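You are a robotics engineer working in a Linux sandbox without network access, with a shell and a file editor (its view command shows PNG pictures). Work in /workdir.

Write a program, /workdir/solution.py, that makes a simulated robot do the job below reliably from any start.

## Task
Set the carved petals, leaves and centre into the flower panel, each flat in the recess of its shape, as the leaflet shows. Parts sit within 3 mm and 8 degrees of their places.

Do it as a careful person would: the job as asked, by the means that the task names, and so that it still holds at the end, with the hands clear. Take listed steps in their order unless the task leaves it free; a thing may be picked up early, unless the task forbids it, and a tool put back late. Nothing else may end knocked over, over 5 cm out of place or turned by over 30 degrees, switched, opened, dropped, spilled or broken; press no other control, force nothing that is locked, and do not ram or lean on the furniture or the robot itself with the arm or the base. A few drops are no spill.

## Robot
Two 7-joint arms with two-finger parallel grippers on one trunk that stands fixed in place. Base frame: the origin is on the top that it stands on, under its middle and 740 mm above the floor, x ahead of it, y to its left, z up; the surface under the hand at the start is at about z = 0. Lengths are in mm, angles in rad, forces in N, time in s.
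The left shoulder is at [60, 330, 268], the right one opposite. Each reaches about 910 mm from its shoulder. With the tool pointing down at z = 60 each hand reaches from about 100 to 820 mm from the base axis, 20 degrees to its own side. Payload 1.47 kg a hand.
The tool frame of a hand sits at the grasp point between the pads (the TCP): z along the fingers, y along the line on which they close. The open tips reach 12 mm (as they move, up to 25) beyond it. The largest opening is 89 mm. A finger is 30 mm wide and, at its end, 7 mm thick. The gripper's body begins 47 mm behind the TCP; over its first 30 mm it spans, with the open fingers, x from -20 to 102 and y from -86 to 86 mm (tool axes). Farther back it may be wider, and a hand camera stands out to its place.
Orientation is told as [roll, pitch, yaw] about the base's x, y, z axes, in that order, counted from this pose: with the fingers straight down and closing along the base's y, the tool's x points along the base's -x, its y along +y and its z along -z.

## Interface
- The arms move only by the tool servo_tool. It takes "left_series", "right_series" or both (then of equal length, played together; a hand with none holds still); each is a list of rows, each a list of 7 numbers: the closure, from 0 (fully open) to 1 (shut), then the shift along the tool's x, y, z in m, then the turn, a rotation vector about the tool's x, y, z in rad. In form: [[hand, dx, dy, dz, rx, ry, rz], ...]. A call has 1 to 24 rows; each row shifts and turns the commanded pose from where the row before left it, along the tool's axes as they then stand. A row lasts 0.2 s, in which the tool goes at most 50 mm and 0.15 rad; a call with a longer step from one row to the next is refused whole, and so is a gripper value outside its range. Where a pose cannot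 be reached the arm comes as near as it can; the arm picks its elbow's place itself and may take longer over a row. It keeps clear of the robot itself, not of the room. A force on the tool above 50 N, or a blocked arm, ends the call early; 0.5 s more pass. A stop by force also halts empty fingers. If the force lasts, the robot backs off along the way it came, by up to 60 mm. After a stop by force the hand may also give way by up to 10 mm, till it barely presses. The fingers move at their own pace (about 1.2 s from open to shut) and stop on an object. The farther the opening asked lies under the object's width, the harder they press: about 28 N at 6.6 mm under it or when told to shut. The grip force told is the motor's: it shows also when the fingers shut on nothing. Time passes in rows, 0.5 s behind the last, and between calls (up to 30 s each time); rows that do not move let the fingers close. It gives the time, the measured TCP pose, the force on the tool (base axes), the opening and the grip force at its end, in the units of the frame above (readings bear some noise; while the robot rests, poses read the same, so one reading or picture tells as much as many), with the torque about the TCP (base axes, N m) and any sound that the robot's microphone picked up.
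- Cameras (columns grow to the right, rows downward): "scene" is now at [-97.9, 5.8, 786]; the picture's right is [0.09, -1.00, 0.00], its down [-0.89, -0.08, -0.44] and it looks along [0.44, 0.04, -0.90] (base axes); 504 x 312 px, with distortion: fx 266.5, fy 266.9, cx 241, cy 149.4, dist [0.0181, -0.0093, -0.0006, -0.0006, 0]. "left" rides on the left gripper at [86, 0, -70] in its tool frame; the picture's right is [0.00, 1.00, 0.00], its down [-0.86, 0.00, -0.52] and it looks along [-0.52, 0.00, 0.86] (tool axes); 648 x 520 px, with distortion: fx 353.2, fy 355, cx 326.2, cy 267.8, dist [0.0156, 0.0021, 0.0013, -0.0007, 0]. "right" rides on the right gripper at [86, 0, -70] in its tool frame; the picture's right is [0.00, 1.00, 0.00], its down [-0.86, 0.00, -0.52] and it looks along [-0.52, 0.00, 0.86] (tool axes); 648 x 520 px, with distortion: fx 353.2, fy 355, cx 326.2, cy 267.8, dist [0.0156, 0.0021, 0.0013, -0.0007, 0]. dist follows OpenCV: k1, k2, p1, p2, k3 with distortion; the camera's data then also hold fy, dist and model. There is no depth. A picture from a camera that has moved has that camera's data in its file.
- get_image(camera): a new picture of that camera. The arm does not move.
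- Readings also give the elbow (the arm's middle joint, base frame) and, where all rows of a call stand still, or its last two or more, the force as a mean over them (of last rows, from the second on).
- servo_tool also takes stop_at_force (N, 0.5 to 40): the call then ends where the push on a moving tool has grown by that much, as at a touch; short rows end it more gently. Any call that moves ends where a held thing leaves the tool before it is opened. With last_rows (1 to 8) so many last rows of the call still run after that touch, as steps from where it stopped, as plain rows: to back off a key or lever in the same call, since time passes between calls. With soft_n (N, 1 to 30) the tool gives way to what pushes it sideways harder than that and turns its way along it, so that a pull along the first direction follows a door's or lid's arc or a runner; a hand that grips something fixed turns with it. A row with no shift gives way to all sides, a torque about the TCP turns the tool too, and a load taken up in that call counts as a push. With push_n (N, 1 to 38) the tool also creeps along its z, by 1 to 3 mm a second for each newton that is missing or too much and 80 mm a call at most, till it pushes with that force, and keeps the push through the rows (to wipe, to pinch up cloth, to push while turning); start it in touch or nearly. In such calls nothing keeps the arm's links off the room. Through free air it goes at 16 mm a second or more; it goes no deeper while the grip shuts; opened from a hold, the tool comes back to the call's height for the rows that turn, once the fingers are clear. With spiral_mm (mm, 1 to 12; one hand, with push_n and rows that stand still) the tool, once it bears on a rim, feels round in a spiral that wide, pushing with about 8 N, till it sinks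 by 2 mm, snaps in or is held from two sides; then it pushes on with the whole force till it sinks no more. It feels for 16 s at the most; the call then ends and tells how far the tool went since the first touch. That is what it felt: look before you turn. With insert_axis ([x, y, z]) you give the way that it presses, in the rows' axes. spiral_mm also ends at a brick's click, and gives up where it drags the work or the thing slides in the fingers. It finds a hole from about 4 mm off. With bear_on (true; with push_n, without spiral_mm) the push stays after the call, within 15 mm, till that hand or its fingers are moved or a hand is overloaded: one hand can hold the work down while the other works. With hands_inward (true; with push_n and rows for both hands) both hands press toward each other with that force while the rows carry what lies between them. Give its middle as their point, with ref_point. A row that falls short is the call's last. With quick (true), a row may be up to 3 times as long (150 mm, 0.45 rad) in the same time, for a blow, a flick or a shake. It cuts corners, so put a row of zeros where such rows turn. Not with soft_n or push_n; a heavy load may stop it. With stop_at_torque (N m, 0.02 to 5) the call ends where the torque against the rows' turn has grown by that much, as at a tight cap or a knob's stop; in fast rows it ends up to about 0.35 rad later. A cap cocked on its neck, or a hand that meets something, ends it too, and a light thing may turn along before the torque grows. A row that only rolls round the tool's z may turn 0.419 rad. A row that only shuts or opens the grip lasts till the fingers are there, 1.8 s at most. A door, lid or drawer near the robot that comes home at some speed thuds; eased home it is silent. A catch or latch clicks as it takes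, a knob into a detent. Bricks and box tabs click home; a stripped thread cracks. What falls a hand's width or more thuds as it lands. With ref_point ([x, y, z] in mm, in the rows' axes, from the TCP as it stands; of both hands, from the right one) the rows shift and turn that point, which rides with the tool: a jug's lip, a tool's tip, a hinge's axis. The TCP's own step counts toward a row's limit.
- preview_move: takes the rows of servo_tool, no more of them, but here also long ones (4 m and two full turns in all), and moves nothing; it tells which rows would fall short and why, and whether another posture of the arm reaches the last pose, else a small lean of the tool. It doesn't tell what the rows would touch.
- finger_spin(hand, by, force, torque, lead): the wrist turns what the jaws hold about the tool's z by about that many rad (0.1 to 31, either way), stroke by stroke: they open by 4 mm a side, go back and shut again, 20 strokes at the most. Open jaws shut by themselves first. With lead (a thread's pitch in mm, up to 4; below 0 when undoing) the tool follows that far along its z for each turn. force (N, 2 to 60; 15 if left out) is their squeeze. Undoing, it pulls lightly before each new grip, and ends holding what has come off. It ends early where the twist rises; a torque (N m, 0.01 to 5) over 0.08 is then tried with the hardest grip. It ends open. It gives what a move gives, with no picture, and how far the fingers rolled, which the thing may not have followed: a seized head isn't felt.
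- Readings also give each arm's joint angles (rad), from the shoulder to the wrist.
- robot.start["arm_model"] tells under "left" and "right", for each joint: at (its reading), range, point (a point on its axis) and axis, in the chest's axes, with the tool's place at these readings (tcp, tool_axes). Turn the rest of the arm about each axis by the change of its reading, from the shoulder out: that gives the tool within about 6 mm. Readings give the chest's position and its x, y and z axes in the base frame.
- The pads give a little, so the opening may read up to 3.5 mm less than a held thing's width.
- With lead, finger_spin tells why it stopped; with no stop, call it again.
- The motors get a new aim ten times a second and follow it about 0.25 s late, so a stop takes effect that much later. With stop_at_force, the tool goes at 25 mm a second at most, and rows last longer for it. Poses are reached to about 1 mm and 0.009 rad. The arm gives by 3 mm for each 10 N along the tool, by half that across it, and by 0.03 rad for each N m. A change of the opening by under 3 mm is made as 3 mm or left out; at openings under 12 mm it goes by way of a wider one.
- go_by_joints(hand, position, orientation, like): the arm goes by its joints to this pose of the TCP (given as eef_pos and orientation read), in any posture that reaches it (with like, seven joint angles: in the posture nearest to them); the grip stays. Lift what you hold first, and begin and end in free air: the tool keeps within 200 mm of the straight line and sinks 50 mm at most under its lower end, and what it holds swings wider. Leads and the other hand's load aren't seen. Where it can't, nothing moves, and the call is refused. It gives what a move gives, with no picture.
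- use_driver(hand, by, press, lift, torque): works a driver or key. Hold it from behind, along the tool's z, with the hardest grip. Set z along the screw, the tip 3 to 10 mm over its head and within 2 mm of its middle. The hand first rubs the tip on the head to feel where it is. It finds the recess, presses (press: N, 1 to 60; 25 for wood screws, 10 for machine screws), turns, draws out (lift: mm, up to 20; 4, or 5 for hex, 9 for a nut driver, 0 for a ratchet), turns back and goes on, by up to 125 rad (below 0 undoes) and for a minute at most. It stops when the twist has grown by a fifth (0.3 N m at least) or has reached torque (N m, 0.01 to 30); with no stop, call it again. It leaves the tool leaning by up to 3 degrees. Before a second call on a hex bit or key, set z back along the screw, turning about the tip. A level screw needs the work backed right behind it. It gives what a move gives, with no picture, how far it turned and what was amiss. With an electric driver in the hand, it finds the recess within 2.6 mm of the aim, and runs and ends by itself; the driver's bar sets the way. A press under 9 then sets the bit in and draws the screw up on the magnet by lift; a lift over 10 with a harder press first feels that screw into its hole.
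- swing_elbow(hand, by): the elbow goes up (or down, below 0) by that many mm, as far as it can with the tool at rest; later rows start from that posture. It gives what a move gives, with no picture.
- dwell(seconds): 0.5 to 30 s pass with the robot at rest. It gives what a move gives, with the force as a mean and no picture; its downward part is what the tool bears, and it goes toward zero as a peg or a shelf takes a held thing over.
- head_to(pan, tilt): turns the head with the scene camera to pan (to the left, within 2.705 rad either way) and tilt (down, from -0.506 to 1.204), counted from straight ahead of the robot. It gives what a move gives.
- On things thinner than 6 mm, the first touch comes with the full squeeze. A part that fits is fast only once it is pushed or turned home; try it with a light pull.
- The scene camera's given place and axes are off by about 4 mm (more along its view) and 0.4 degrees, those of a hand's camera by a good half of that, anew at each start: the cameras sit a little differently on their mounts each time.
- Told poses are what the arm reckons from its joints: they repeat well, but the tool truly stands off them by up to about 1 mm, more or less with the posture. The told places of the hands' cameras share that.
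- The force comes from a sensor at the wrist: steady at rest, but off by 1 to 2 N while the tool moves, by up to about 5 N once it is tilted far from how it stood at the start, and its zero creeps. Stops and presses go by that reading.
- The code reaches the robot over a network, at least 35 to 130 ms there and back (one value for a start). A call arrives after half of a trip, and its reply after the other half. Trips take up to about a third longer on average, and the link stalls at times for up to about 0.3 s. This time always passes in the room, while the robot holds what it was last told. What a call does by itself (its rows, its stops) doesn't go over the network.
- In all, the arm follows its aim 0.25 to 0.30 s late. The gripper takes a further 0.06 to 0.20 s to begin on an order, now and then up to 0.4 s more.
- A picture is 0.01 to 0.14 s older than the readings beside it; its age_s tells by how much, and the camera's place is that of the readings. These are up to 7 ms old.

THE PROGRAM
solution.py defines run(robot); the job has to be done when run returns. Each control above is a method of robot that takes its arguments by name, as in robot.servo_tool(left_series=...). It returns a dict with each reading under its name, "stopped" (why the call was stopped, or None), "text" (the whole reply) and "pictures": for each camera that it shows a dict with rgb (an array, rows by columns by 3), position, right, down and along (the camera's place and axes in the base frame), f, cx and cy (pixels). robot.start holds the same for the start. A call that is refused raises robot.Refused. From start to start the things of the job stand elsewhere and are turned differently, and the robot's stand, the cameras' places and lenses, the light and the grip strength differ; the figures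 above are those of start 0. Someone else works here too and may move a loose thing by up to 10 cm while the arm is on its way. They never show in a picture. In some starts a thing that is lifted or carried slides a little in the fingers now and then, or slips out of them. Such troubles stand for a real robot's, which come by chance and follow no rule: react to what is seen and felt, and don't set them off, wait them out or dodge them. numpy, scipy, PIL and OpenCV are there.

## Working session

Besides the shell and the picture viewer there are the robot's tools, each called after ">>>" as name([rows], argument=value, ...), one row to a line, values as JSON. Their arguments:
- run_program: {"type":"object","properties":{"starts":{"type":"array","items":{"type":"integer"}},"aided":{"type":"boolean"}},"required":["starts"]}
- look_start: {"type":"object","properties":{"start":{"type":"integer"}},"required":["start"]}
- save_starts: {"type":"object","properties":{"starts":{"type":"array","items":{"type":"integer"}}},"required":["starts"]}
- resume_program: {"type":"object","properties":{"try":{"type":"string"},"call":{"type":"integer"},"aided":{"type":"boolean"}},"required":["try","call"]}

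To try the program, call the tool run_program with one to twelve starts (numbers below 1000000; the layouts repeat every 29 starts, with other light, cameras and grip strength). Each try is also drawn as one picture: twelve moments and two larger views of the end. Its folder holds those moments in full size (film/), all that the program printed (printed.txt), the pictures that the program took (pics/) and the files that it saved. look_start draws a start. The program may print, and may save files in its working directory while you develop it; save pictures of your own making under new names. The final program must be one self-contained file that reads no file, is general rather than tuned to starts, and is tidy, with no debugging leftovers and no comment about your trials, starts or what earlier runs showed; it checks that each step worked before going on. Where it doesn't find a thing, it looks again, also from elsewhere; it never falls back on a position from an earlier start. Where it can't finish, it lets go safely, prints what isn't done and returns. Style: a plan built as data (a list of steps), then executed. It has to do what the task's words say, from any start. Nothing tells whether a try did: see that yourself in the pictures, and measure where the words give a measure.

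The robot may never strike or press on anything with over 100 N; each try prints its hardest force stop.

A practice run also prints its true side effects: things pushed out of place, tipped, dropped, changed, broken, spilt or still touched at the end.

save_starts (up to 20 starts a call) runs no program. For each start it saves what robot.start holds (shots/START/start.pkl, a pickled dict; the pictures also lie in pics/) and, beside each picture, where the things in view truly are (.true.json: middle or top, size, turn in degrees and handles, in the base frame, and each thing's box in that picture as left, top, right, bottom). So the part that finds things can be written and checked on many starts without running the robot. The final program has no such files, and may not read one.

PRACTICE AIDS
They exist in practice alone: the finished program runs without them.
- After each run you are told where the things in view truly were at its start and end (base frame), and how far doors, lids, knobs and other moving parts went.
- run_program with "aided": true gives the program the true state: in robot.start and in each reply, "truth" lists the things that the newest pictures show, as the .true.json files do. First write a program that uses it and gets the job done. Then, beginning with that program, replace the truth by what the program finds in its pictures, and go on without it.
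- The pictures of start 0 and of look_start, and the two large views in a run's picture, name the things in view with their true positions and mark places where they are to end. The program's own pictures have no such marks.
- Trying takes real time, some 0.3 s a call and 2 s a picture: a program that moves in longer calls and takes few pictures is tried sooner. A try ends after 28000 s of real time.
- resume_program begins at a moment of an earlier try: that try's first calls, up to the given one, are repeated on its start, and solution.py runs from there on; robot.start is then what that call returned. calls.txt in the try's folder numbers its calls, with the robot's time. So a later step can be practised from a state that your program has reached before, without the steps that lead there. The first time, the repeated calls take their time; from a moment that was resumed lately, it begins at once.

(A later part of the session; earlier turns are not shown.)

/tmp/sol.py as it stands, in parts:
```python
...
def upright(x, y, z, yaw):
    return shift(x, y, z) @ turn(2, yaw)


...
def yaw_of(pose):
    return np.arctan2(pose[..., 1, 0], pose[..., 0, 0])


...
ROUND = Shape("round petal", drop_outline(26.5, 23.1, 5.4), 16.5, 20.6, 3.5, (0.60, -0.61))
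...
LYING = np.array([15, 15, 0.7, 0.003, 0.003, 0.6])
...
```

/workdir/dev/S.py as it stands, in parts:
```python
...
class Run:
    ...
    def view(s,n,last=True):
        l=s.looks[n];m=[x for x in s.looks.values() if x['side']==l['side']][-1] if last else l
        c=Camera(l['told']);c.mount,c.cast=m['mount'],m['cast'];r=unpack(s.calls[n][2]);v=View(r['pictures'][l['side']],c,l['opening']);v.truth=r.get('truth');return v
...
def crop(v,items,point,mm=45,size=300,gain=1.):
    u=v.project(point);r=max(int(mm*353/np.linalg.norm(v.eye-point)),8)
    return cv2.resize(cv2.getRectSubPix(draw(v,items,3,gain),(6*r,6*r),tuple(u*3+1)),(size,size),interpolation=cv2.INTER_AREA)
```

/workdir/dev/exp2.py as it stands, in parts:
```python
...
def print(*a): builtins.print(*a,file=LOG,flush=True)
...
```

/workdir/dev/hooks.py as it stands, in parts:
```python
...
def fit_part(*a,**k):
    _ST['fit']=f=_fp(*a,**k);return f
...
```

```bash
cd /workdir; cat src/c_panel.py src/c_stray.py; cat dev/hooks.py; cat dev/build.py; cat dev/sn.sh; cat dev/ed.py; cat dev/S.py; cat dev/nm.py; ls runs | tail -40
```

```text
# ---------------------------------------------------------------- finding the panel

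def panel_hulls(panel):
    slab = box((-PANEL_HALF[0], PANEL_HALF[0]), (-PANEL_HALF[1], PANEL_HALF[1]), (0, PANEL_TOP))
    return [apply(panel, piece) for piece in [slab] + CLAMPS]


def locate_panel(views):
    """The panel's rough pose, from the patch of its colour and size in a top view; None if there is none."""
    cell = 3.0
    grid = np.stack(np.meshgrid(np.arange(0, 800, cell), np.arange(-800, 800, cell), [PANEL_TOP], indexing="ij"), -1)
    grid = grid[:, :, 0]
    votes = np.zeros(grid.shape[:2])
    for view in views:
        unlike = view.unlike(PANEL_WOOD, MAT, TABLE, PALE)
        wooden = np.where(unlike[0] < np.minimum(unlike[1:].min(0), 0.3), 1.0, -1.0)
        votes += view.pick(wooden * ~view.fingers(12), view.project(grid), 0)
    solid = grown(grown(ndimage.binary_fill_holes(votes > 0), -8), 8)
    best, least = None, 30.0
    for blob in blobs(solid, 3000):
        corners = cv2.boxPoints(cv2.minAreaRect(grid[blob][:, :2].astype(np.float32)))
        short, long = sorted([corners[1] - corners[0], corners[2] - corners[1]], key=np.linalg.norm)
        misfit = abs(np.linalg.norm([short, long], axis=1) - 2 * PANEL_HALF).max()
        if misfit < least:
            best, least = upright(*corners.mean(0), 0, np.arctan(-long[0] / long[1])), misfit
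    return best


def recess_edges(view, panel, recesses, hidden, reach):
    """Where a view shows the borders of the recesses' pale floors.

    Gives points in the panel's frame, the normals there, the pixels found and their weights.
    """
    rims = np.concatenate([apply(recess.pose, at_height(recess.shape.outline, 0)) for recess in recesses])
    normals = np.concatenate([at_height(outward(recess.shape.outline), 0) @ recess.pose[:3, :3].T
                              for recess in recesses])
    rims += RECESS_PLAY * normals
    wall_in_sight = ((apply(panel, rims) - view.eye) * (normals @ panel[:3, :3].T)).sum(1) > 0
    rims[:, 2] = np.where(wall_in_sight, RECESS_FLOOR, PANEL_TOP)
    pixels = view.project(apply(panel, rims))
    along = unit(view.project(apply(panel, rims + 0.1 * np.cross(UP, normals))) - pixels)
    normals = np.c_[-along[:, 1], along[:, 0]]
    offsets, clear, colours = edge_offsets(view, pixels, normals, reach)
    paler = colours[:, 0] < PANEL_WOOD[0] - 0.1
    return rims, normals, pixels + normals * offsets[:, None], clear * paler * ~view.pick(hidden, pixels, True)


def fit_panel(views, guess):
    """Fits the panel's pose and the cameras' mounts to the empty recesses.

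    Gives the pose and the share of the borders in sight that agree with it.
    """
    cameras = list(dict.fromkeys(view.camera for view in views))
    hidden = [view.fingers(12) for view in views]
    leeway = np.r_[10, 10, 0.05, np.tile([4, 4, 4, 0.008, 0.008, 0.008], len(cameras)), np.full(3 * len(views), 0.1)]

    def placed(x):
        for camera, step in zip(cameras, x[3:3 + 6 * len(cameras)].reshape(-1, 6)):
            camera.mount = nudged(camera.told_mount, step)
        return nudged(guess, [x[0], x[1], 0, 0, 0, x[2]])

    def misses(x):
        panel, sways = placed(x), x[-3 * len(views):].reshape(-1, 3)
        return np.concatenate([((view.project(apply(panel, rims) + sway) - found) * normals).sum(1)
                               for view, sway, (rims, normals, found, _) in zip(views, sways, edges)])

    x = np.zeros(len(leeway))
    for reach in (8, 6, 4, 3, 2, 2):
        panel, sways = placed(x), x[-3 * len(views):].reshape(-1, 3)
        edges = [recess_edges(view, shift(*sway) @ panel, RECESSES, mask, reach)
                 for view, sway, mask in zip(views, sways, hidden)]
        weights = np.concatenate([edge[-1] for edge in edges])
        x = settle(misses, 0.1 * weights, x, leeway, 0.3 * reach)
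    agreement = np.mean(abs(misses(x))[weights > 0.2] < 0.7) if (weights > 0.2).sum() > 300 else 0.0
    return placed(x), agreement


# ---------------------------------------------------------------- finding a part that may lie in any attitude

TUMBLED = np.array([8, 8, 8, 0.5, 0.5, 0.5])
ATTITUDES = np.array([turn(2, heading * np.pi / 6) @ turn(1, tilt * np.pi / 6) @ turn(2, spin * np.pi / 6)
                      for tilt, heading, spin in product(range(7), range(12), range(12)) if tilt % 6 or not spin])

# A view, its hidden pixels, and for each pixel how much it looks like the part, from -1 to 1.
Clue = namedtuple("Clue", "view hidden likeness")


def clue_in(view, shape, panel, known):
    """What a view tells about a part that is none of the known ones (given by their hulls)."""
    own, wood, floor, *others = view.unlike(shape.colour, PANEL_WOOD, RECESS_WOOD, MAT, TABLE, PALE)
    slab, *clamps = panel_hulls(panel)
    hollows = [apply(panel @ pose, at_height(kind.outline, PANEL_TOP - RECESS_FLOOR)) for kind, pose in RECESSES]
    possible = [~view.covered([slab], -3), view.covered([slab], 2), view.covered(hollows, 3)]
    backdrop = np.where(possible, [np.min(others, 0), wood, floor], 0.45).min(0, initial=0.45)
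    hidden = view.fingers(6) | view.covered(known + clamps, 2)
    return Clue(view, hidden, np.clip((backdrop - own) / 0.08, -1, 1) * ~hidden)


def likely_places(clues):
    """The places where the views agree on a patch of the part's colour, with how well they do."""
    grid = np.stack(np.meshgrid(np.arange(0, 760, 4), np.arange(-700, 700, 4), (10, 20, 30, 40), indexing="ij"), -1)
    votes, voters = np.zeros((2, *grid.shape[:3]))
    for view, hidden, likeness in clues:
        pixels = view.project(grid)
        votes += view.pick(np.maximum(likeness, 0), pixels, 0)
        voters += view.pick(~hidden, pixels, False)
    votes /= np.maximum(voters, 2)
    patches = ndimage.gaussian_filter(votes, (1.5, 1.5, 0)) - ndimage.gaussian_filter(votes, (7, 7, 0))
    peaks = (patches == ndimage.maximum_filter(patches, 13)) & (patches > 0.2)
    return grid[peaks].astype(float), patches[peaks]


def fit_tumbled(clues, shape, place):
    """The pose that best explains the clues at about a place, and how well it does (about 1 at best)."""
    views, hidden, _ = zip(*clues)
    moments = cv2.moments(shape.outline.astype(np.float32))
    # The search moves a frame in the part's centroid.
    foot = shift(-moments["m10"] / moments["m00"], 0, -shape.height / 2)
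    steps = np.r_[np.eye(6), -np.eye(6)] * [1, 1, 1, 0.06, 0.06, 0.06]

    def coverage(frame):
        return sum(likeness[view.covered([apply(frame @ foot, shape.points)])].sum() for view, _, likeness in clues)

    def climbed(frame):
        score = coverage(frame)
        for size, step in product((4, 4, 2, 2, 1), steps):
            trial = nudged(frame, size * step)
            score, frame = max((score, frame), (coverage(trial), trial), key=lambda pair: pair[0])
        return frame

    def fitted(frame):
        fit = fit_part(views, shape, climbed(frame) @ foot, TUMBLED, hidden=hidden)
        bodies = [view.covered([apply(fit.pose, shape.points)]) for view in views]
        common = sum((body & (clue.likeness > 0)).sum() for body, clue in zip(bodies, clues))
        either = sum((body & ~clue.hidden | grown(body, 6) & (clue.likeness > 0)).sum()
                     for body, clue in zip(bodies, clues))
        # From above, a part looks much the same upside down and a little lower; but it has to rest on something.
        unrest = abs(apply(fit.pose, shape.points)[:, 2].min() - [0, RECESS_FLOOR, PANEL_TOP]).min()
        ends = np.mean([right_end(view, shape, fit.pose, mask) for view, mask in zip(views, hidden)])
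        quality = (fit.agreement + common / max(either, 1)) / 2 - 0.04 * min(unrest, 3) + 0.12 * ends
        return fit.pose, quality * (fit.seen > 0.3)

    place = climbed(max(shift(*place) @ ATTITUDES[::5], key=coverage))[:3, 3]
    best = max(map(fitted, sorted(shift(*place) @ ATTITUDES, key=coverage)[-16:]), key=lambda fit: fit[1])
    flips = [best[0] @ np.linalg.inv(foot) @ turn(axis, np.pi) for axis in range(3)]
    return max([best, *map(fitted, flips)], key=lambda fit: fit[1])
_NOTES=[None];_ST={}
def _note(**k):
    if _NOTES[0] is None: _NOTES[0]=open('notes.pkl','wb')
    _pk.dump(dict(k,n=_R[0].n),_NOTES[0]);_NOTES[0].flush()
def _state(w): return dict(panel=w.panel,seated=set(w.seated),loose=[(p.shape.name,p.pose) for p in w.loose])
def _a(r,dt,job):
    w=job.world;_log('survey %.0fs panel'%dt,_p(w.panel),[sum(p.shape is s for p in w.loose) for s in SHAPES],len(job.views),[_d(difference(a.camera.told_mount,a.camera.mount)) for a in job.arms],'t',job.arms[0].reading['clock']);_note(kind='survey',filled=np.packbits(w.room.filled),**_state(w))
_wrap(Job,'survey',_a)
def _a(m,dt,job,shape):
    if m is None: _log('   NO MOVE',shape.name,'(%.0fs)'%dt,[_p(p.pose) for p in job.world.loose if p.shape is shape]);_note(kind='nomove',shape=shape.name,**_state(job.world));return
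    a=m.arm;y,l=split_turn(m.part.pose@m.grip);j=a.reading[a.side+'_joint angles']
    _log('#%d t%.0f MOVE %s %s %s -> %s w%.1f o%.0f lean %s/%.0f twist %.2f j3 %.2f (%.0fs)'%(_R[0].n,a.reading['clock'],a.side,shape.name,_p(m.part.pose),m.recess if m.recess is not None else _p(m.target),m.width,m.opening,np.degrees(l[:2]).round(),np.degrees(split_turn(m.target@m.grip)[1][1]),a.twist,j[2],dt))
_wrap(Job,'approach',_a)
_fp=fit_part
def fit_part(*a,**k):
    _ST['fit']=f=_fp(*a,**k);return f
_fpan=fit_panel
def fit_panel(*a):
    r=_fpan(*a);_log('   panel fit',len(a[0]),'%.2f'%r[1]);return r
_ft=fit_tumbled
def fit_tumbled(c,s,p):
    r=_ft(c,s,p);_log('   STRAY',len(c),p,_p(r[0]),'q %.2f'%r[1],_tr(s,r[0]).replace('tilt','true'));_note(kind='stray',shape=s.name,place=p,pose=r[0],q=r[1],count=len(c));return r
_wrap(Job,'confirm',lambda r,dt,job,m:_log('   seen' if r else '   NOT SEEN','a%.2f'%_ST['fit'].agreement,_tr(m.part.shape,m.part.pose)))
def _a(h,dt,m,held):
    T=m.arm.pose;_log('   hold a%.2f'%_ST['fit'].agreement,_d(difference(T@held,T@h)),'w',m.arm.opening,_tr(m.part.shape,T@h));_note(kind='hold',shape=m.part.shape.name,prior=held,held=h,target=m.target)
_wrap(Job,'check_hold',_a)
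def _a(r,dt,arm,*a,**k): _ST['felt']=arm.pose;_ST['end']=a[1] if len(a)>1 else None;_ST['spiral']='spiral_mm' in k
_wrap(Arm,'feel',_a);_wrap(Arm,'push_down',_a)
def _a(r,dt,job,m,held):
    a=m.arm;_note(kind='in',ok=r,tool=_ST['felt'],held=held,target=m.target,shape=m.part.shape.name,side=a.side,recess=m.recess);_log('   in' if r else '   NOT IN','t%.0f'%a.reading['clock'],_d(difference(m.target,_ST['felt']@held)),'SPIRAL' if _ST['spiral'] else '');_ST['end']=None
_wrap(Job,'insert',_a)
def _a(r,dt,job,m):
    h=np.nan if _ST['end'] is None else _ST['felt'][2,3]-_ST['end'][2,3]-5
    if _R[0].start.get('truth'): m.arm.look()
    _log('   press' if r else '   UNSEATED','%s h %.1f'%(m.part.shape.name,h),_tr(m.part.shape,m.target));_note(kind='done',h=h,shape=m.part.shape.name,target=m.target,recess=m.recess,seated=set(job.world.seated),panel=job.world.panel)
_wrap(Job,'press_home',_a)
_wrap(Job,'pick_up',lambda h,dt,job,m,*a:_note(kind='grasp',held=h,pose=m.part.pose,grip=m.grip,shape=m.part.shape.name))
for _n in('carry_out','set_part','review','attempt'): _wrap(Job,_n,lambda *a:None)
_wrap(Job,'search',lambda r,dt,job,shape,pt=None:_log('   SEARCH done',pt,'(%.0fs)'%dt))
_wrap(Job,'clues',lambda r,dt,job,views,shape:_note(kind='clues',shape=shape.name,count=len(views),**_state(job.world)))
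_wrap(Arm,'look',lambda v,dt,arm:_note(kind='look',side=arm.side,told=arm.camera.told_mount,mount=arm.camera.mount,cast=arm.camera.cast,opening=arm.opening))
PLAN=[(getattr(Job,s[0].__name__),*s[1:]) for s in PLAN]
def _a(r,dt,job,m,held,target):
    if m.recess is not None and target is m.target and _R[0].start.get('truth'):
        m.arm.look();_note(kind='above',shape=m.part.shape.name,held=held,target=target,recess=m.recess,side=m.arm.side,**_state(job.world))
_wrap(Job,'carry',_a)
import glob,sys
def source(): return ''.join(open(f).read() for f in sorted(glob.glob('/workdir/src/[a-y]_*.py')))
def recorded(): return source()+open('/workdir/dev/rec.py').read().replace('#HOOKS',open('/workdir/dev/hooks.py').read())
if __name__=='__main__':
    open('/workdir/solution.py','w').write(source() if 'final' in sys.argv else recorded())
python sm.py $1 ${2:-30} | grep -v "SEARCH done\|hold a0.[67]\|in attempt" | sed -E 's/truth-est//; s/ petal//; s/\.[0-9]([ )])/\1/g; s/ +/ /g; s/STRAY ([0-9]) \[[^]]*\]/STRAY \1/; s/\[[^]]*\] yaw [^ ]* true/true/; s/TROUBLE in //; s/^#[0-9]+ t[0-9]+ //' | cut -c1-110
def sub(f,a,b):
    f='/workdir/'+f;s=open(f).read();assert s.count(a)==1,(f,a[:50],s.count(a));open(f,'w').write(s.replace(a,b))
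def between(f,a,b,new):
    f='/workdir/'+f;s=open(f).read();i=s.index(a);j=s.index(b,i) if b else len(s);open(f,'w').write(s[:i]+new+s[j:])
import sys,pickle,glob,time;sys.path.insert(0,'/workdir/dev')
import build
import os
open(f'/tmp/sol{os.getpid()}.tmp','w').write(build.source());os.replace(f'/tmp/sol{os.getpid()}.tmp','/tmp/sol.py');sys.dont_write_bytecode=True;sys.path.insert(0,'/tmp')
from sol import *
import sol
from cam import save,mont
np.set_printoptions(precision=2,suppress=True,linewidth=200)
def tool_of(r,h):
    T=shift(*r[h+'_eef_pos']);T[:3,:3]=Rotation.from_euler('xyz',r[h+'_orientation']).as_matrix()@np.diag([-1.,1,-1]);return T
def old_views(files,cams=None):
    cams=cams if cams is not None else {};V=[]
    for f in files:
        d=pickle.load(open(f,'rb'));r=d['reading']
        h=min(('left','right'),key=lambda h:np.linalg.norm(np.array(r[h+'_eef_pos'])-d['position']))
        if h not in cams:
            a=.545;cams[h]=Camera(rigid([[0,1,0],[-np.cos(a),0,-np.sin(a)],[-np.sin(a),0,np.cos(a)]],[86,0,-70]))
        v=View(d,cams[h],r[h+'_gripper_width']);v.d=d;v.h=h;V.append(v)
    return V
def survey(s):
    import data
    V=old_views([f'{data.sdir(s)}/p{i:03d}.pkl' for i in range(1,9)])
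    for h in('left','right'): measure_cast([v for v in V if v.h==h])
    return V
def draw(v,items,scale=1,gain=1.):
    im=cv2.resize(np.clip(v.rgb*gain,0,255).astype(np.uint8),None,fx=scale,fy=scale,interpolation=cv2.INTER_CUBIC)
    for shape,pose,*col in items:
        u=(v.project(apply(pose,shape.points))+.5)*scale-.5
        cv2.polylines(im,[cv2.convexHull((u*16).astype(np.int32))],True,col[0] if col else (0,255,255),1,cv2.LINE_AA,4)
    return im
NAME={'round petal':ROUND,'long petal':LONG,'short petal':SHORT,'carved leaf':LEAF,'flower centre':CENTRE}
def stream(f):
    out=[]
    with open(f,'rb') as h:
        while True:
            try: out.append(pickle.load(h))
            except (EOFError,pickle.UnpicklingError): return out
def rdir(x): return sorted(glob.glob(f'/workdir/runs/{x}'))[-1]
def calls_of(d): return stream(d+'/calls.pkl')
def unpack(r):
    r=dict(r)
    if r.get('pictures'): r['pictures']={c:dict(p,rgb=cv2.imdecode(p['rgb'],1)) for c,p in r['pictures'].items()}
    return r
class Run:
    def __init__(s,x):
        s.dir=rdir(x);s.calls=calls_of(s.dir);s.notes=stream(s.dir+'/notes.pkl');s.looks={n['n']:n for n in s.notes if n['kind']=='look'}
    def view(s,n,last=True):
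        l=s.looks[n];m=[x for x in s.looks.values() if x['side']==l['side']][-1] if last else l
        c=Camera(l['told']);c.mount,c.cast=m['mount'],m['cast'];r=unpack(s.calls[n][2]);v=View(r['pictures'][l['side']],c,l['opening']);v.truth=r.get('truth');return v
class Replay:
    Refused=KeyError
    def __init__(s,d): s.calls=calls_of(d);s.start=unpack(s.calls[0][2]);s.n=0
    def __getattr__(s,name):
        def f(**k):
            s.n+=1
            if s.n>=len(s.calls): raise StopIteration
            assert s.calls[s.n][0]==name,(s.n,name,s.calls[s.n][0]);return unpack(s.calls[s.n][2])
        return f
SH={s.name:s for s in SHAPES}
def crop(v,items,point,mm=45,size=300,gain=1.):
    u=v.project(point);r=max(int(mm*353/np.linalg.norm(v.eye-point)),8)
    return cv2.resize(cv2.getRectSubPix(draw(v,items,3,gain),(6*r,6*r),tuple(u*3+1)),(size,size),interpolation=cv2.INTER_AREA)
# replan from a recorded state: python nm.py run kind index
from S import *
class Fake:
    def __init__(s,R): s.start=unpack(R.calls[0][2])
def world_at(R,n):
    job=Job(Fake(R));w=job.world;w.panel=n['panel'];w.seated=set(n['seated']);w.loose=[Part(SH[s],p) for s,p in n['loose']]
    sv=[x for x in R.notes if x['kind']=='survey'][0];room=Room.__new__(Room);room.filled=np.unpackbits(sv['filled'])[:np.prod(Room.COUNT)].reshape(Room.COUNT)>0
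    room.distance=ndimage.distance_transform_edt(np.pad(~room.filled,((0,0),(0,0),(0,14)),constant_values=True),Room.CELL).astype(np.float32);w.room=room
    for a in job.arms: place,yaw=job.station(a,*PARKED);a.pose=upright(*place,yaw)@DOWN
    return job
def P(T): return '(%.0f %.0f %.0f y%.0f t%.0f)'%(*T[:3,3],np.degrees(yaw_of(T)),np.degrees(tilt_of(T)))
def first(job,shape):
    w=job.world
    for i,m in enumerate(w.moves(shape)):
        g=m.part.pose@m.grip;c=job.carry_route(m,backed(g,LIFT),np.linalg.inv(m.grip),m.target)
        if c and w.route(m.arm,m.arm.pose,backed(g,HOVER),m.opening,w.solids()): return i,m
    return None,None
def tell(m): return '%s %s -> %s %s w%.1f o%.0f lean %s/%.0f'%(m.arm.side,P(m.part.pose),m.recess,P(m.target),m.width,m.opening,np.degrees(split_turn(m.part.pose@m.grip)[1][:2]).round(),np.degrees(split_turn(m.target@m.grip)[1][1]))
if __name__=='__main__':
  for run in sys.argv[1:]:
    R=Run(run);n=[n for n in R.notes if n['kind']=='nomove'][0];job=world_at(R,n);t=time.time();i,m=first(job,SH[n['shape']])
    print(run,i,m and tell(m),'%.1fs'%(time.time()-t))
021_start4
021_start5
021_start7
022_start10
022_start11
023_start10
023_start12
023_start13
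024_start40
024_start41
024_start42
024_start43
024_start44
024_start45
024_start46
024_start47
024_start48
024_start49
024_start50
024_start51
025_start47
025_start52
025_start53
025_start54
025_start55
025_start56
025_start57
025_start58
025_start59
025_start60
025_start61
025_start64
026_start43
026_start61
026_start62
026_start63
026_start65
026_start66
026_start67
026_start68
```

```bash
cd /workdir/dev; tail -40 ../runs/026_start61/printed.txt | cut -c1-220; cat rec.py; cat sm.py; tail -30 ../runs/026_start61/calls.txt | cut -c1-200
```

```text
Not done: a pose was out of the left hand's reach. Still to be set: 1 x round petal, 4 x long petal, 4 x short petal, 2 x leaf, 1 x centre


# ======== dev recorder
import pickle as _pk, time as _t, traceback as _tb, os as _os
np.set_printoptions(precision=2,suppress=True,linewidth=220)
_LOG=[None];_CALLS=[]
def _log(*a): print(*a,file=_LOG[0],flush=True)
def _p(T): return '(%.1f %.1f %.1f y%.1f t%.1f)'%(*T[:3,3],np.degrees(yaw_of(T)),np.degrees(tilt_of(T)))
def _d(d): return '[%.1f %.1f %.1f | %.1f %.1f %.1f]'%(*d[:3],*np.degrees(d[3:]))
class _Rec:
    def __init__(s,robot): s.r=robot;s.Refused=robot.Refused;s.start=robot.start;s.n=0;s.truth=None;s.f=open('calls.pkl','wb');s.dump('start',{},robot.start)
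    def dump(s,name,k,r):
        r=dict(r)
        if r.get('pictures'): r['pictures']={c:dict(p,rgb=cv2.imencode('.png',p['rgb'])[1]) for c,p in r['pictures'].items() if c!='scene'}
        _pk.dump((name,k,r),s.f);s.f.flush()
    def __getattr__(s,name):
        def f(**k):
            s.n+=1
            try: r=getattr(s.r,name)(**k)
            except Exception as e: _log('  #%d REFUSED'%s.n,name,e);raise
            s.dump(name,k,r)
            if name=='get_image': s.truth=r.get('truth')
            elif name=='preview_move':
                if 'short' in r['text']: _log('  #%d PREVIEW'%s.n,r['text'][:230].replace('\n',' '))
            else:
                extra=[l for l in r['text'].split('\n') if ':' not in l[:28] and 'joints allow' not in l and not l.startswith('stopped')]
                st=r['stopped'] or ''
                if 'as much as was asked' in st or 'it sank' in st: st=''
                if st or extra: _log('  #%d t%.0f'%(s.n,r['clock']),st[:200],extra)
            return r
        return f
def _wrap(cls,name,after):
    f=getattr(cls,name);st=isinstance(cls.__dict__[name],staticmethod)
    def g(*a,**k):
        t=_t.time()
        try: r=f(*a,**k)
        except Trouble as e: _log('  #%d TROUBLE in'%_R[0].n,name,e);raise
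        after(r,_t.time()-t,*a,**k);return r
    g.__name__=name;setattr(cls,name,staticmethod(g) if st else g)
_R=[None];_NM={'round petal':'round petal','long petal':'long petal','short petal':'short petal','leaf':'carved leaf','centre':'flower centre'}
def _tr(shape,pose):
    L=[t for t in _R[0].truth or [] if t['name']==_NM[shape.name]]
    if not L: return ''
    c=apply(pose,shape.middle)[0];t=min(L,key=lambda t:np.linalg.norm(c-t['centre']))
    return 'truth-est %s yaw %.1f tilt %s'%((t['centre']-c).round(1),np.degrees(wrap(np.radians(t['yaw'])-yaw_of(pose))),t['tilt'])
#HOOKS
_run=run
def run(robot):
    _LOG[0]=open('log.txt','w');_R[0]=_Rec(robot)
    try: _run(_R[0])
    except Exception: _log(_tb.format_exc()[-900:]);print('CRASH',_tb.format_exc()[-200:])
# anomalies of runs: python sm.py 019 [lines]
import sys,glob,re
for d in sorted(glob.glob(f'/workdir/runs/{sys.argv[1]}*')):
    L=open(d+'/log.txt').read().split('\n');out=[];last=None
    for l in L:
        if 'MOVE' in l: last=l
        t=re.search(r'tilt (\d+)',l);e=re.search(r'truth-est \[([^\]]*)\]',l);a=re.search(r' a(0\.\d+)',l)
        big=e and max(abs(float(x)) for x in e.group(1).split())>2.8 and 'leaf' not in (last or '') and 'centre' not in (last or '')
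        if re.search('TROUBLE in (?!set_part|carry_out)|SEARCH|NOT IN|NO MOVE|Error|heard|STRAY|DROP|UNSEAT|REFUSED|h nan',l) or (t and int(t.group(1))>3) or big or ('survey' in l and '[8, 4, 4, 2, 1] 18' not in l) or (a and float(a.group(1))<.7):
            if last and last is not l: out.append(last[:last.find(' twist')])
            last=None;out.append(l[:170])
    T=re.findall(r' t(\d+) ',' '.join(L))
    print('==',d[14:],'in',sum(l.startswith('   press') for l in L),'spirals',sum('SPIRAL' in l for l in L),'previews',sum('PREVIEW' in l for l in L),'moves',sum(' MOVE' in l for l in L),'t',T[-1] if T else '')
    if out: print('\n'.join(out[:int(sys.argv[2]) if len(sys.argv)>2 else 14]))
237 386.5 s servo_tool
238 387.3 s servo_tool
239 388.2 s servo_tool
240 390.0 s servo_tool
241 391.2 s servo_tool
242 391.3 s get_image
243 395.9 s servo_tool
244 395.9 s preview_move
245 401.5 s servo_tool
246 401.6 s get_image
247 407.4 s servo_tool
248 408.1 s preview_move
249 411.1 s servo_tool
250 411.2 s get_image
251 415.1 s servo_tool
252 415.3 s preview_move
253 421.5 s servo_tool
254 422.9 s servo_tool
255 422.9 s get_image
256 424.4 s servo_tool
257 427.2 s servo_tool
258 428.6 s servo_tool
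259 429.9 s servo_tool
260 429.9 s get_image
261 432.5 s servo_tool
262 433.7 s servo_tool
263 435.1 s servo_tool
264 437.1 s servo_tool
265 438.1 s servo_tool
266 439.2 s servo_tool
```

```bash
cd /workdir/dev; tail -32 ../runs/026_start61/log.txt | cut -c1-330; export OMP_NUM_THREADS=1 OPENBLAS_NUM_THREADS=1; cat > t_.py <<'E'
from S import *
R=Run('026_start61')
for n in range(256,267):
    name,k,r=R.calls[n]
    print(n,name,len(k.get('left_series',[])),r['left_eef_pos'],r['left_orientation'],r['left_joint angles'],r['left_gripper_width'],r['stopped'],[l for l in r['text'].split('\n') if ':' not in l[:28]])
E
python t_.py
```

```text
#179 t302 MOVE right round petal (301.3 -366.7 0.0 y-37.4 t0.0) -> 6 w26.5 o44 lean [0. 0.]/0 twist -1.26 j3 0.34 (1s)
   seen a1.00 truth-est [-0.1  0.5 -0.3] yaw -0.5 tilt 0
   hold a1.00 [0.2 -0.1 -0.0 | -0.0 0.0 -1.5] w 26.2 truth-est [ 0.  -0.   0.3] yaw 1.0 tilt 0
  #191 t327  ['the right tool went since the first touch: [-2.3, -1.8, -5.2]']
   in t329 [-0.1 1.1 -1.7 | 3.5 -3.2 -0.6] SPIRAL
   press round petal h -0.1 truth-est [-0.2 -0.3 -0.5] yaw -2.5 tilt 0
#202 t341 MOVE right round petal (460.3 -164.1 0.0 y80.9 t0.0) -> 1 w26.2 o44 lean [  0. -20.]/-20 twist -1.75 j3 0.85 (2s)
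   seen a1.00 truth-est [-0.6 -1.5 -0.3] yaw 0.6 tilt 0
   hold a1.00 [0.6 -0.1 -0.0 | -0.0 0.0 -0.7] w 25.5 truth-est [-0.9 -1.   0.1] yaw 2.3 tilt 0
   in t355 [-0.3 0.7 -0.3 | 0.4 0.0 -0.3] 
   press round petal h 0.1 truth-est [-0.1 -0.  -0.5] yaw 1.5 tilt 0
#223 t368 MOVE right round petal (446.4 -41.5 0.0 y12.7 t0.0) -> 0 w23.0 o41 lean [  0. -20.]/-20 twist -1.43 j3 0.95 (2s)
   seen a1.00 truth-est [-0.1 -1.5 -0.3] yaw -1.0 tilt 0
   hold a1.00 [0.2 -0.0 0.0 | 0.0 -0.0 0.3] w 22.8 truth-est [ 0.1 -1.3  0.5] yaw -1.3 tilt 0
   in t381 [-0.5 0.5 -0.4 | -0.2 0.1 -0.2] 
   press round petal h -0.1 truth-est [-0.2  0.1 -0.5] yaw -1.5 tilt 0
#245 t402 MOVE left round petal (228.3 -354.4 0.0 y159.2 t0.0) -> 7 w26.5 o44 lean [-0. 43.]/43 twist 0.65 j3 0.93 (4s)
   NOT SEEN a1.00 truth-est [-0.6  1.7 -0.3] yaw 0.6 tilt 0
#249 t411 MOVE right round petal (228.6 -356.7 0.0 y113.4 t0.0) -> 7 w26.2 o44 lean [ -0. -35.]/-35 twist -0.32 j3 0.40 (3s)
   NOT SEEN a0.99 truth-est [-0.1 -0.3 -0.3] yaw -2.9 tilt 0
#254 t423 MOVE left round petal (228.1 -354.7 0.0 y116.9 t0.0) -> 7 w26.5 o44 lean [ 0. 43.]/43 twist 1.81 j3 0.43 (3s)
   seen a1.00 truth-est [ 0.5  0.8 -0.3] yaw 1.1 tilt 0
   hold a1.00 [0.6 -0.2 0.0 | -0.0 0.0 -0.3] w 26.2 truth-est [-0.5  0.6 -0.4] yaw 0.8 tilt 0
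  #260 TROUBLE in carry there is no way to carry the round petal
  #260 TROUBLE in insert there is no way to carry the round petal
  #260 TROUBLE in carry_out there is no way to carry the round petal
  #264 t437  ['left hand out of reach, approached as far as the arm can: row 5 (row 5: the arm is stretched; short by 21.0 mm and 0.0 rad)']
  #264 TROUBLE in search a pose was out of the left hand's reach
  #264 TROUBLE in attempt a pose was out of the left hand's reach
  #265 t438  ['left hand out of reach, approached as far as the arm can: row 1 (row 1: the arm is stretched; short by 16.0 mm and 0.0 rad)']
  #265 TROUBLE in set_part a pose was out of the left hand's reach
  #266 t439  ['left hand out of reach, approached as far as the arm can: row 1 (row 1: the arm is stretched; short by 16.0 mm and 0.0 rad)']
256 servo_tool 3 [249.2, -346.4, 56.0] [0.004, 0.751, 0.403] [0.881, 1.178, 0.431, 0.92, 0.379, 1.19, -1.829] 44.5 None ["left joints allow a turn about the tool's z of: [1.396, -5.061]"]
257 servo_tool 7 [234.4, -353.8, 37.7] [0.002, 0.751, 0.403] [0.906, 1.208, 0.435, 0.92, 0.377, 1.148, -1.829] 44.5 None ["left joints allow a turn about the tool's z of: [1.396, -5.061]"]
258 servo_tool 1 [234.5, -353.7, 37.6] [0.002, 0.751, 0.403] [0.906, 1.208, 0.435, 0.92, 0.377, 1.148, -1.829] 26.2 None ["left joints allow a turn about the tool's z of: [1.396, -5.061]"]
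259 servo_tool 3 [253.5, -345.6, 59.7] [-0.002, 0.751, 0.395] [0.876, 1.183, 0.435, 0.899, 0.368, 1.208, -1.831] 26.2 None ["left joints allow a turn about the tool's z of: [1.396, -5.061]"]Traceback (most recent call last):
  File "/workdir/dev/t_.py", line 5, in <module>
    print(n,name,len(k.get('left_series',[])),r['left_eef_pos'],r['left_orientation'],r['left_joint angles'],r['left_gripper_width'],r['stopped'],[l for l in r['text'].split('\n') if ':' not in l[:28]])
                                              ~^^^^^^^^^^^^^^^^
KeyError: 'left_eef_pos'
```

```bash
cd /workdir/dev; grep -n "16[0-9]\.[0-9] -[89][0-9]" -A7 ../runs/026_start68/log.txt | cut -c1-190 | head -70
```

```text
41:#230 t385 MOVE right round petal (165.8 -90.0 0.0 y144.5 t0.0) -> (390.0 -270.0 0.0 y144.5 t0.0) w23.1 o41 lean [0. 0.]/0 twist 0.52 j3 1.07 (6s)
42-   NOT SEEN a1.00 truth-est [ 0.2 -0.8 -0.3] yaw -40.4 tilt 0
43:#235 t397 MOVE right round petal (164.8 -87.2 0.0 y-148.6 t0.0) -> 0 w23.0 o41 lean [0. 0.]/0 twist -2.13 j3 0.29 (5s)
44-   seen a1.00 truth-est [-0.6 -0.  -0.3] yaw -37.5 tilt 0
45-   hold a0.43 [0.0 0.0 0.0 | 0.0 0.0 -0.0] w 22.3 truth-est [-0.8 -0.9 -0.1] yaw -36.5 tilt 0
46-  #248 t427  ['the right tool went since the first touch: [0.7, -0.2, -2.3]']
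47-   in t429 [2.1 -0.0 1.6 | -0.3 -0.4 0.3] SPIRAL
48-   UNSEATED round petal h 4.8 truth-est [1.4 0.5 2.5] yaw -34.7 tilt 16
49:#278 t475 MOVE left round petal (165.6 -88.0 0.0 y-151.5 t0.0) -> 0 w23.0 o41 lean [0. 0.]/0 twist 1.77 j3 0.64 (5s)
50-   seen a1.00 truth-est [ 1.3 -0.8 -0.3] yaw -46.1 tilt 0
51-   hold a0.50 [0.0 0.0 0.0 | 0.0 -0.0 -0.0] w 22.9 truth-est [ 1.5 -0.8  0.4] yaw -46.1 tilt 0
52-  #291 t500  ['the left tool went since the first touch: [1.3, 0.1, -1.5]']
53-   in t503 [2.7 -0.6 1.7 | 0.4 -0.2 1.5] SPIRAL
54-   UNSEATED round petal h 4.6 truth-est [1.4 0.5 2.5] yaw -43.7 tilt 16
55:#319 t540 MOVE left round petal (164.7 -88.2 0.0 y-140.9 t0.0) -> 0 w23.0 o41 lean [0. 0.]/0 twist -1.58 j3 0.68 (2s)
56-   seen a0.99 truth-est [ 1.4 -0.4 -0.3] yaw -28.1 tilt 0
57-   hold a0.46 [0.0 -0.0 0.0 | 0.0 -0.0 -0.0] w 22.9 truth-est [ 1.9 -0.5  0.5] yaw -29.1 tilt 0
58-  #332 t574  ['the left tool went since the first touch: [1.1, 0.7, -2.0]']
59-   in t577 [3.0 -0.4 1.0 | 0.1 -0.0 4.7] SPIRAL
60-   UNSEATED round petal h 4.1 truth-est [1.4 0.5 2.5] yaw -24.7 tilt 16
61:#362 t626 MOVE left round petal (163.6 -88.6 0.0 y-155.9 t0.0) -> 0 w23.0 o41 lean [0. 0.]/0 twist 1.72 j3 1.13 (3s)
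62-   NOT SEEN a1.00 truth-est [ 1.1  1.2 -0.3] yaw 40.7 tilt 0
63-#368 t640 MOVE right round petal (185.3 -372.6 0.0 y0.1 t0.0) -> (390.0 -270.0 0.0 y-29.9 t0.0) w23.0 o41 lean [ -0. -28.]/-28 twist -0.38 j3 0.23 (6s)
64-   seen a0.94 truth-est [-1.  -0.7 -0.3] yaw 0.1 tilt 0
65-#380 t658 MOVE right round petal (390.0 -270.0 0.0 y-29.9 t0.0) -> 0 w26.5 o44 lean [0. 0.]/0 twist -0.91 j3 0.16 (1s)
66-   seen a1.00 truth-est [-0.6 -0.2 -0.3] yaw -1.1 tilt 0
67-   hold a0.91 [-0.9 -0.5 0.0 | 0.0 -0.0 -1.2] w 26.4 truth-est [0.6 0.6 0.6] yaw 0.0 tilt 0
68-   in t673 [0.0 -1.1 -0.3 | -0.2 -0.2 -0.4] 
--
70:#403 t693 MOVE left round petal (163.9 -90.2 0.0 y140.3 t0.0) -> (390.0 -270.0 0.0 y80.3 t0.0) w23.1 o41 lean [0. 0.]/0 twist -0.75 j3 1.70 (5s)
71-   NOT SEEN a0.99 truth-est [ 1.4  0.6 -0.3] yaw 28.2 tilt 0
72:#408 t707 MOVE right round petal (163.6 -89.6 0.0 y152.8 t0.0) -> (390.0 -270.0 0.0 y-87.2 t0.0) w23.1 o41 lean [0. 0.]/0 twist -2.11 j3 0.29 (6s)
73-   seen a1.00 truth-est [-0.3  0.8 -0.3] yaw 27.9 tilt 0
74-#421 t730 MOVE right round petal (390.0 -270.0 0.0 y-87.2 t0.0) -> 7 w26.2 o44 lean [ -0. -35.]/-35 twist 0.26 j3 0.26 (1s)
75-   NOT SEEN a1.00 truth-est [-0.8 -0.1 -0.3] yaw 1.0 tilt 0
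76-#425 t741 MOVE left round petal (389.8 -269.9 0.0 y-61.0 t0.0) -> (390.0 -270.0 0.0 y-76.0 t0.0) w23.1 o41 lean [0. 0.]/0 twist -0.54 j3 0.69 (4s)
77-   seen a1.00 truth-est [ 0.8  0.2 -0.3] yaw -0.3 tilt 0
78-#438 t763 MOVE right round petal (390.0 -270.0 0.0 y-76.0 t0.0) -> 7 w26.2 o44 lean [ -0. -35.]/-35 twist 0.16 j3 0.25 (2s)
79-   seen a1.00 truth-est [-0.5  0.1 -0.3] yaw 2.4 tilt 0
```

```bash
cd /workdir/dev; export OMP_NUM_THREADS=1 OPENBLAS_NUM_THREADS=1; cat > t_.py <<'E'
from S import *
R=Run('026_start68')
ims=[]
for n,est in ((231,(165.8,-90,144.5)),(236,(164.8,-87.2,-148.6)),(279,(165.6,-88,-151.5)),(320,(164.7,-88.2,-140.9)),(409,(163.6,-89.6,152.8))):
    v=R.view(n);t=min([t for t in v.truth if t['name']=='round petal'],key=lambda t:np.hypot(t['centre'][0]-165,t['centre'][1]+88))
    T=upright(*t['centre'][:2],0,np.radians(t['yaw']))
    g=upright(*est[:2],0,np.radians(est[2]))
    f=fit_part([v],ROUND,g,LYING);f2=fit_part([v],ROUND,T,LYING)
    print(n,t['centre'],t['yaw'],np.degrees(yaw_of(f.pose)),f.agreement,f.seen,'|',np.degrees(yaw_of(f2.pose)),f2.agreement,f2.seen,np.linalg.norm(v.eye-T[:3,3]))
    ims.append(np.vstack([crop(v,[],T[:3,3]+[0,0,10],25),crop(v,[(ROUND,f.pose),(ROUND,f2.pose,(255,0,255))],T[:3,3]+[0,0,10],25)]))
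cv2.imwrite('o.png',np.hstack(ims)[...,::-1])
E
python t_.py
```

```text
231 [165.0, -88.0, 10.0] 171.0 160.65608225060564 0.74 1.0 | 171.63918095549212 0.76 1.0 185.67346350800605
236 [165.0, -88.0, 10.0] 171.0 -170.08223859052924 0.81 1.0 | 168.47264725918484 1.0 1.0 198.865894059451
279 [166.0, -89.0, 10.0] 173.0 -175.97266013387298 0.82 1.0 | 170.45491264479853 0.99 1.0 197.58476388091748
320 [165.0, -89.0, 10.0] 176.0 -157.96945490815617 0.77 1.0 | -179.03891508226033 0.79 1.0 185.706242526551
409 [165.0, -89.0, 10.0] -179.0 173.628564458403 0.9 1.0 | -179.35548428977398 1.0 1.0 192.1301504826302
```

View /workdir/dev/o.png

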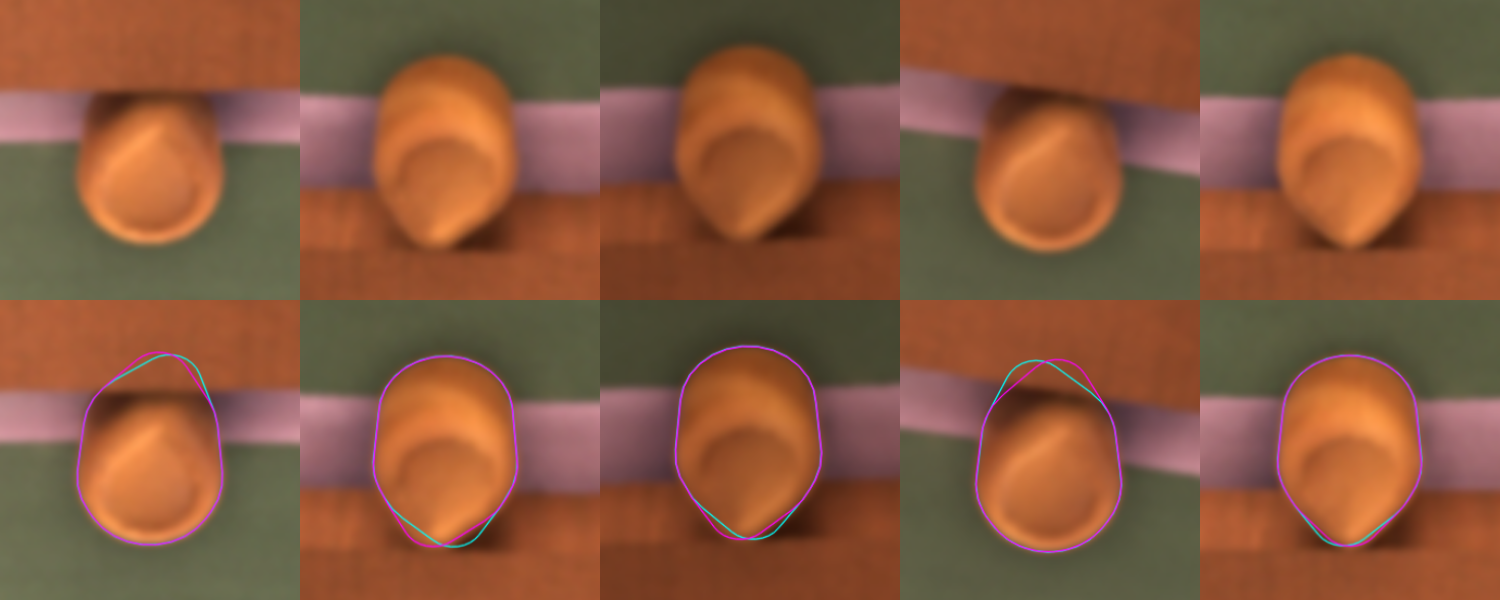

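```bash
cd /workdir/dev; cat > t_.py <<'E'
import glob,re,numpy as np
rows=[]
for d in sorted(glob.glob('/workdir/runs/02[3-6]*')):
    L=open(d+'/log.txt').read().split('\n')
    for i,l in enumerate(L):
        m=re.match(r'   hold a(\S+) (\[.*?\]) w (\S+)(.*)',l)
        if m:
            mv=[x for x in L[:i] if ' MOVE' in x][-1];nx=[x for x in L[i+1:i+8] if re.match('   (press|UNSEATED|NOT IN)|.*TROUBLE',x)]
            rows.append((float(m.group(1)),d[14:],mv[mv.find('MOVE')+5:mv.find(' twist')],m.group(2),m.group(3),m.group(4)[10:],nx[0][:40] if nx else ''))
a=np.array([r[0] for r in rows]);print(len(a),np.histogram(a,[0,.3,.4,.5,.6,.7,.8,.9,1.01])[0])
for r in sorted(rows)[:26]: print(*r)
E
python t_.py | cut -c1-230
```

```text
669 [  1   0   2   2   7  17  62 578]
0.26 026_start62 left long petal (426.5 447.2 0.0 y-102.3 t0.0) -> 9 w32.2 o50 lean [0. 0.]/0 [0.0 -0.0 0.0 | -0.0 -0.0 -0.0] 26.9  [ -0.9  -4.9 -29.7] yaw -2.7 tilt 0   #252 TROUBLE in carry a part slipped o
0.43 026_start68 right round petal (164.8 -87.2 0.0 y-148.6 t0.0) -> 0 w23.0 o41 lean [0. 0.]/0 [0.0 0.0 0.0 | 0.0 0.0 -0.0] 22.3  [-0.8 -0.9 -0.1] yaw -36.5 tilt 0    UNSEATED round petal h 4.8 truth-est 
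0.46 026_start68 left round petal (164.7 -88.2 0.0 y-140.9 t0.0) -> 0 w23.0 o41 lean [0. 0.]/0 [0.0 -0.0 0.0 | 0.0 -0.0 -0.0] 22.9  [ 1.9 -0.5  0.5] yaw -29.1 tilt 0    UNSEATED round petal h 4.1 truth-est 
0.5 026_start68 left round petal (165.6 -88.0 0.0 y-151.5 t0.0) -> 0 w23.0 o41 lean [0. 0.]/0 [0.0 0.0 0.0 | 0.0 -0.0 -0.0] 22.9  [ 1.5 -0.8  0.4] yaw -46.1 tilt 0    UNSEATED round petal h 4.6 truth-est 
0.52 025_start47 right long petal (456.3 28.6 0.0 y-67.0 t0.0) -> 9 w32.2 o39 lean [0. 0.]/0 [-0.9 -1.1 0.0 | 0.0 0.0 -5.2] 32.0  [-0.3  1.2 -1.8] yaw 6.0 tilt 7    press long petal h 1.3 truth-est [ 0.
0.61 024_start46 left short petal (512.3 135.2 0.0 y-125.5 t0.0) -> 12 w32.3 o50 lean [  0. -10.]/-10 [-0.8 0.2 0.0 | 0.0 0.0 -0.0] 31.6  [1.3 0.4 0.7] yaw 1.6 tilt 0    press short petal h -0.1 truth-est [-
0.64 024_start45 left short petal (466.1 170.8 0.0 y-131.5 t0.0) -> 13 w32.3 o50 lean [0. 0.]/0 [-0.6 -1.2 0.0 | 0.0 -0.0 -0.8] 31.6  [1.1 1.1 0.4] yaw 1.5 tilt 0    press short petal h 0.0 truth-est [-0
0.64 025_start60 right round petal (314.7 -269.2 0.0 y-156.3 t0.0) -> 6 w26.5 o44 lean [0. 0.]/0 [0.0 0.7 -0.0 | -0.0 -0.0 -1.0] 26.4  [ 0.2 -1.2  0.8] yaw 1.4 tilt 0    press round petal h -0.4 truth-est [ 
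0.65 024_start46 right round petal (433.3 -364.8 0.0 y-133.4 t0.0) -> 6 w26.5 o44 lean [0. 0.]/0 [-0.4 -0.2 -0.0 | 0.0 0.0 -2.5] 26.5  [ 1.4  0.8 -0.3] yaw 2.9 tilt 0    press round petal h -0.7 truth-est [ 
0.65 024_start48 left short petal (300.3 407.6 0.0 y-111.0 t0.0) -> 13 w32.2 o50 lean [0. 0.]/0 [-0.6 -0.3 -0.0 | 0.0 -0.0 -0.2] 32.1  [0.6 1.  0.7] yaw 0.3 tilt 0    press short petal h 0.5 truth-est [-0
0.66 025_start57 right round petal (355.2 -439.9 0.0 y-4.7 t0.0) -> 6 w26.5 o44 lean [0. 0.]/0 [0.1 -1.4 0.0 | -0.0 0.0 -3.6] 26.4  [ 0.4  1.5 -0.4] yaw 3.4 tilt 0    press round petal h -0.3 truth-est [ 
0.68 024_start50 left short petal (209.4 81.8 0.0 y-125.8 t0.0) -> 12 w32.7 o51 lean [ 0. 10.]/10 [1.0 -1.1 0.0 | -0.0 0.0 7.0] 32.0  [-0.8  1.8  0.6] yaw -6.9 tilt 9    NOT IN t681 [-0.5 2.4 2.8 | -1.0 -0.8
0.7 023_start12 left short petal (492.7 258.1 0.0 y-79.3 t0.0) -> 14 w32.3 o50 lean [0. 0.]/0 [0.8 -1.3 0.0 | 0.0 0.0 1.4] 32.0  [-0.8  0.1  0.4] yaw -0.9 tilt 0    press short petal h 0.2 truth-est [ 0
0.71 024_start41 left short petal (491.2 255.6 0.0 y-78.3 t0.0) -> 14 w32.3 o50 lean [0. 0.]/0 [0.1 -0.1 0.0 | -0.0 0.0 1.2] 31.9  [-0.4  0.7 -0.1] yaw -0.9 tilt 0    press short petal h 0.2 truth-est [ 0
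0.71 024_start49 left round petal (205.9 -129.7 0.0 y112.5 t0.0) -> 7 w26.5 o44 lean [-0. 43.]/43 [0.9 0.3 0.0 | 0.0 -0.0 0.0] 26.4  [0.1 0.1 0.2] yaw -0.0 tilt 3    press round petal h -0.4 truth-est [ 
0.71 024_start51 right short petal (260.7 307.4 0.0 y-85.7 t0.0) -> 14 w32.2 o50 lean [0. 0.]/0 [0.4 -0.5 -0.0 | 0.0 0.0 -0.1] 32.0  [-0.   0.6  0.6] yaw 0.3 tilt 0    press short petal h -0.1 truth-est [ 
0.71 025_start54 right round petal (360.7 -318.1 0.0 y81.9 t0.0) -> 4 w26.5 o44 lean [0. 0.]/0 [-1.7 0.3 0.0 | 0.0 0.0 4.6] 26.4  [ 1.7 -0.1  0.4] yaw -5.3 tilt 0    press round petal h -0.4 truth-est [-
0.72 024_start44 right long petal (204.7 -68.3 0.0 y-132.1 t0.0) -> 11 w33.2 o40 lean [  0. -10.]/-10 [-0.4 1.7 0.0 | -0.0 0.0 -7.8] 32.8  [ 0.6 -1.6  1.4] yaw 6.8 tilt 9    press long petal h 0.0 truth-est [-0.
0.72 024_start45 right short petal (315.3 72.5 0.0 y-128.7 t0.0) -> 14 w32.3 o50 lean [0. 0.]/0 [0.1 -0.5 0.0 | -0.0 0.0 -0.2] 31.6  [-0.4  1.1  0.4] yaw 1.3 tilt 0    press short petal h -0.7 truth-est [ 
0.73 025_start55 left short petal (551.0 253.4 0.0 y69.6 t0.0) -> 12 w32.2 o50 lean [0. 0.]/0 [0.0 -0.9 0.0 | -0.0 0.0 0.7] 32.0  [0.1 0.7 0.6] yaw 0.1 tilt 1    press short petal h 0.8 truth-est [-0
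0.75 024_start43 left short petal (385.3 469.4 0.0 y-86.6 t0.0) -> 14 w32.2 o50 lean [0. 0.]/0 [-0.2 0.3 -0.0 | 0.0 0.0 0.3] 31.9  [0.9 0.4 0.1] yaw -0.6 tilt 0    press short petal h 0.2 truth-est [ 0
0.75 024_start43 left short petal (440.4 201.3 0.0 y-124.3 t0.0) -> 13 w32.2 o50 lean [0. 0.]/0 [0.5 1.1 0.0 | -0.0 0.0 -0.5] 31.9  [ 0.8 -0.5  0.2] yaw 0.2 tilt 0    press short petal h -0.3 truth-est [-
0.77 024_start42 left short petal (433.7 326.0 0.0 y71.2 t0.0) -> 12 w32.2 o50 lean [0. 0.]/0 [0.6 1.1 0.0 | -0.0 0.0 -0.2] 32.0  [-1.6 -0.1  0.6] yaw 0.6 tilt 0    press short petal h 0.8 truth-est [ 0
0.77 026_start43 left short petal (385.2 469.2 0.0 y-86.9 t0.0) -> 14 w32.2 o50 lean [0. 0.]/0 [0.1 0.2 0.0 | 0.0 0.0 0.4] 31.9  [0.3 0.8 0.5] yaw -0.6 tilt 0    press short petal h 0.3 truth-est [ 0
0.77 026_start63 left leaf (337.0 367.3 0.0 y-138.8 t0.0) -> 17 w36.2 o54 lean [0. 0.]/0 [0.1 -0.1 -0.0 | 0.0 -0.0 0.2] 36.0  [ 0.3 -0.   0.3] yaw -0.5 tilt 0    press leaf h -0.1 
0.78 026_start43 left short petal (440.0 201.1 0.0 y-124.6 t0.0) -> 13 w32.2 o50 lean [0. 0.]/0 [0.7 0.8 0.0 | 0.0 0.0 -0.4] 31.9  [ 0.3 -0.   0.9] yaw 0.1 tilt 0    press short petal h 0.6 truth-est [ 0
```

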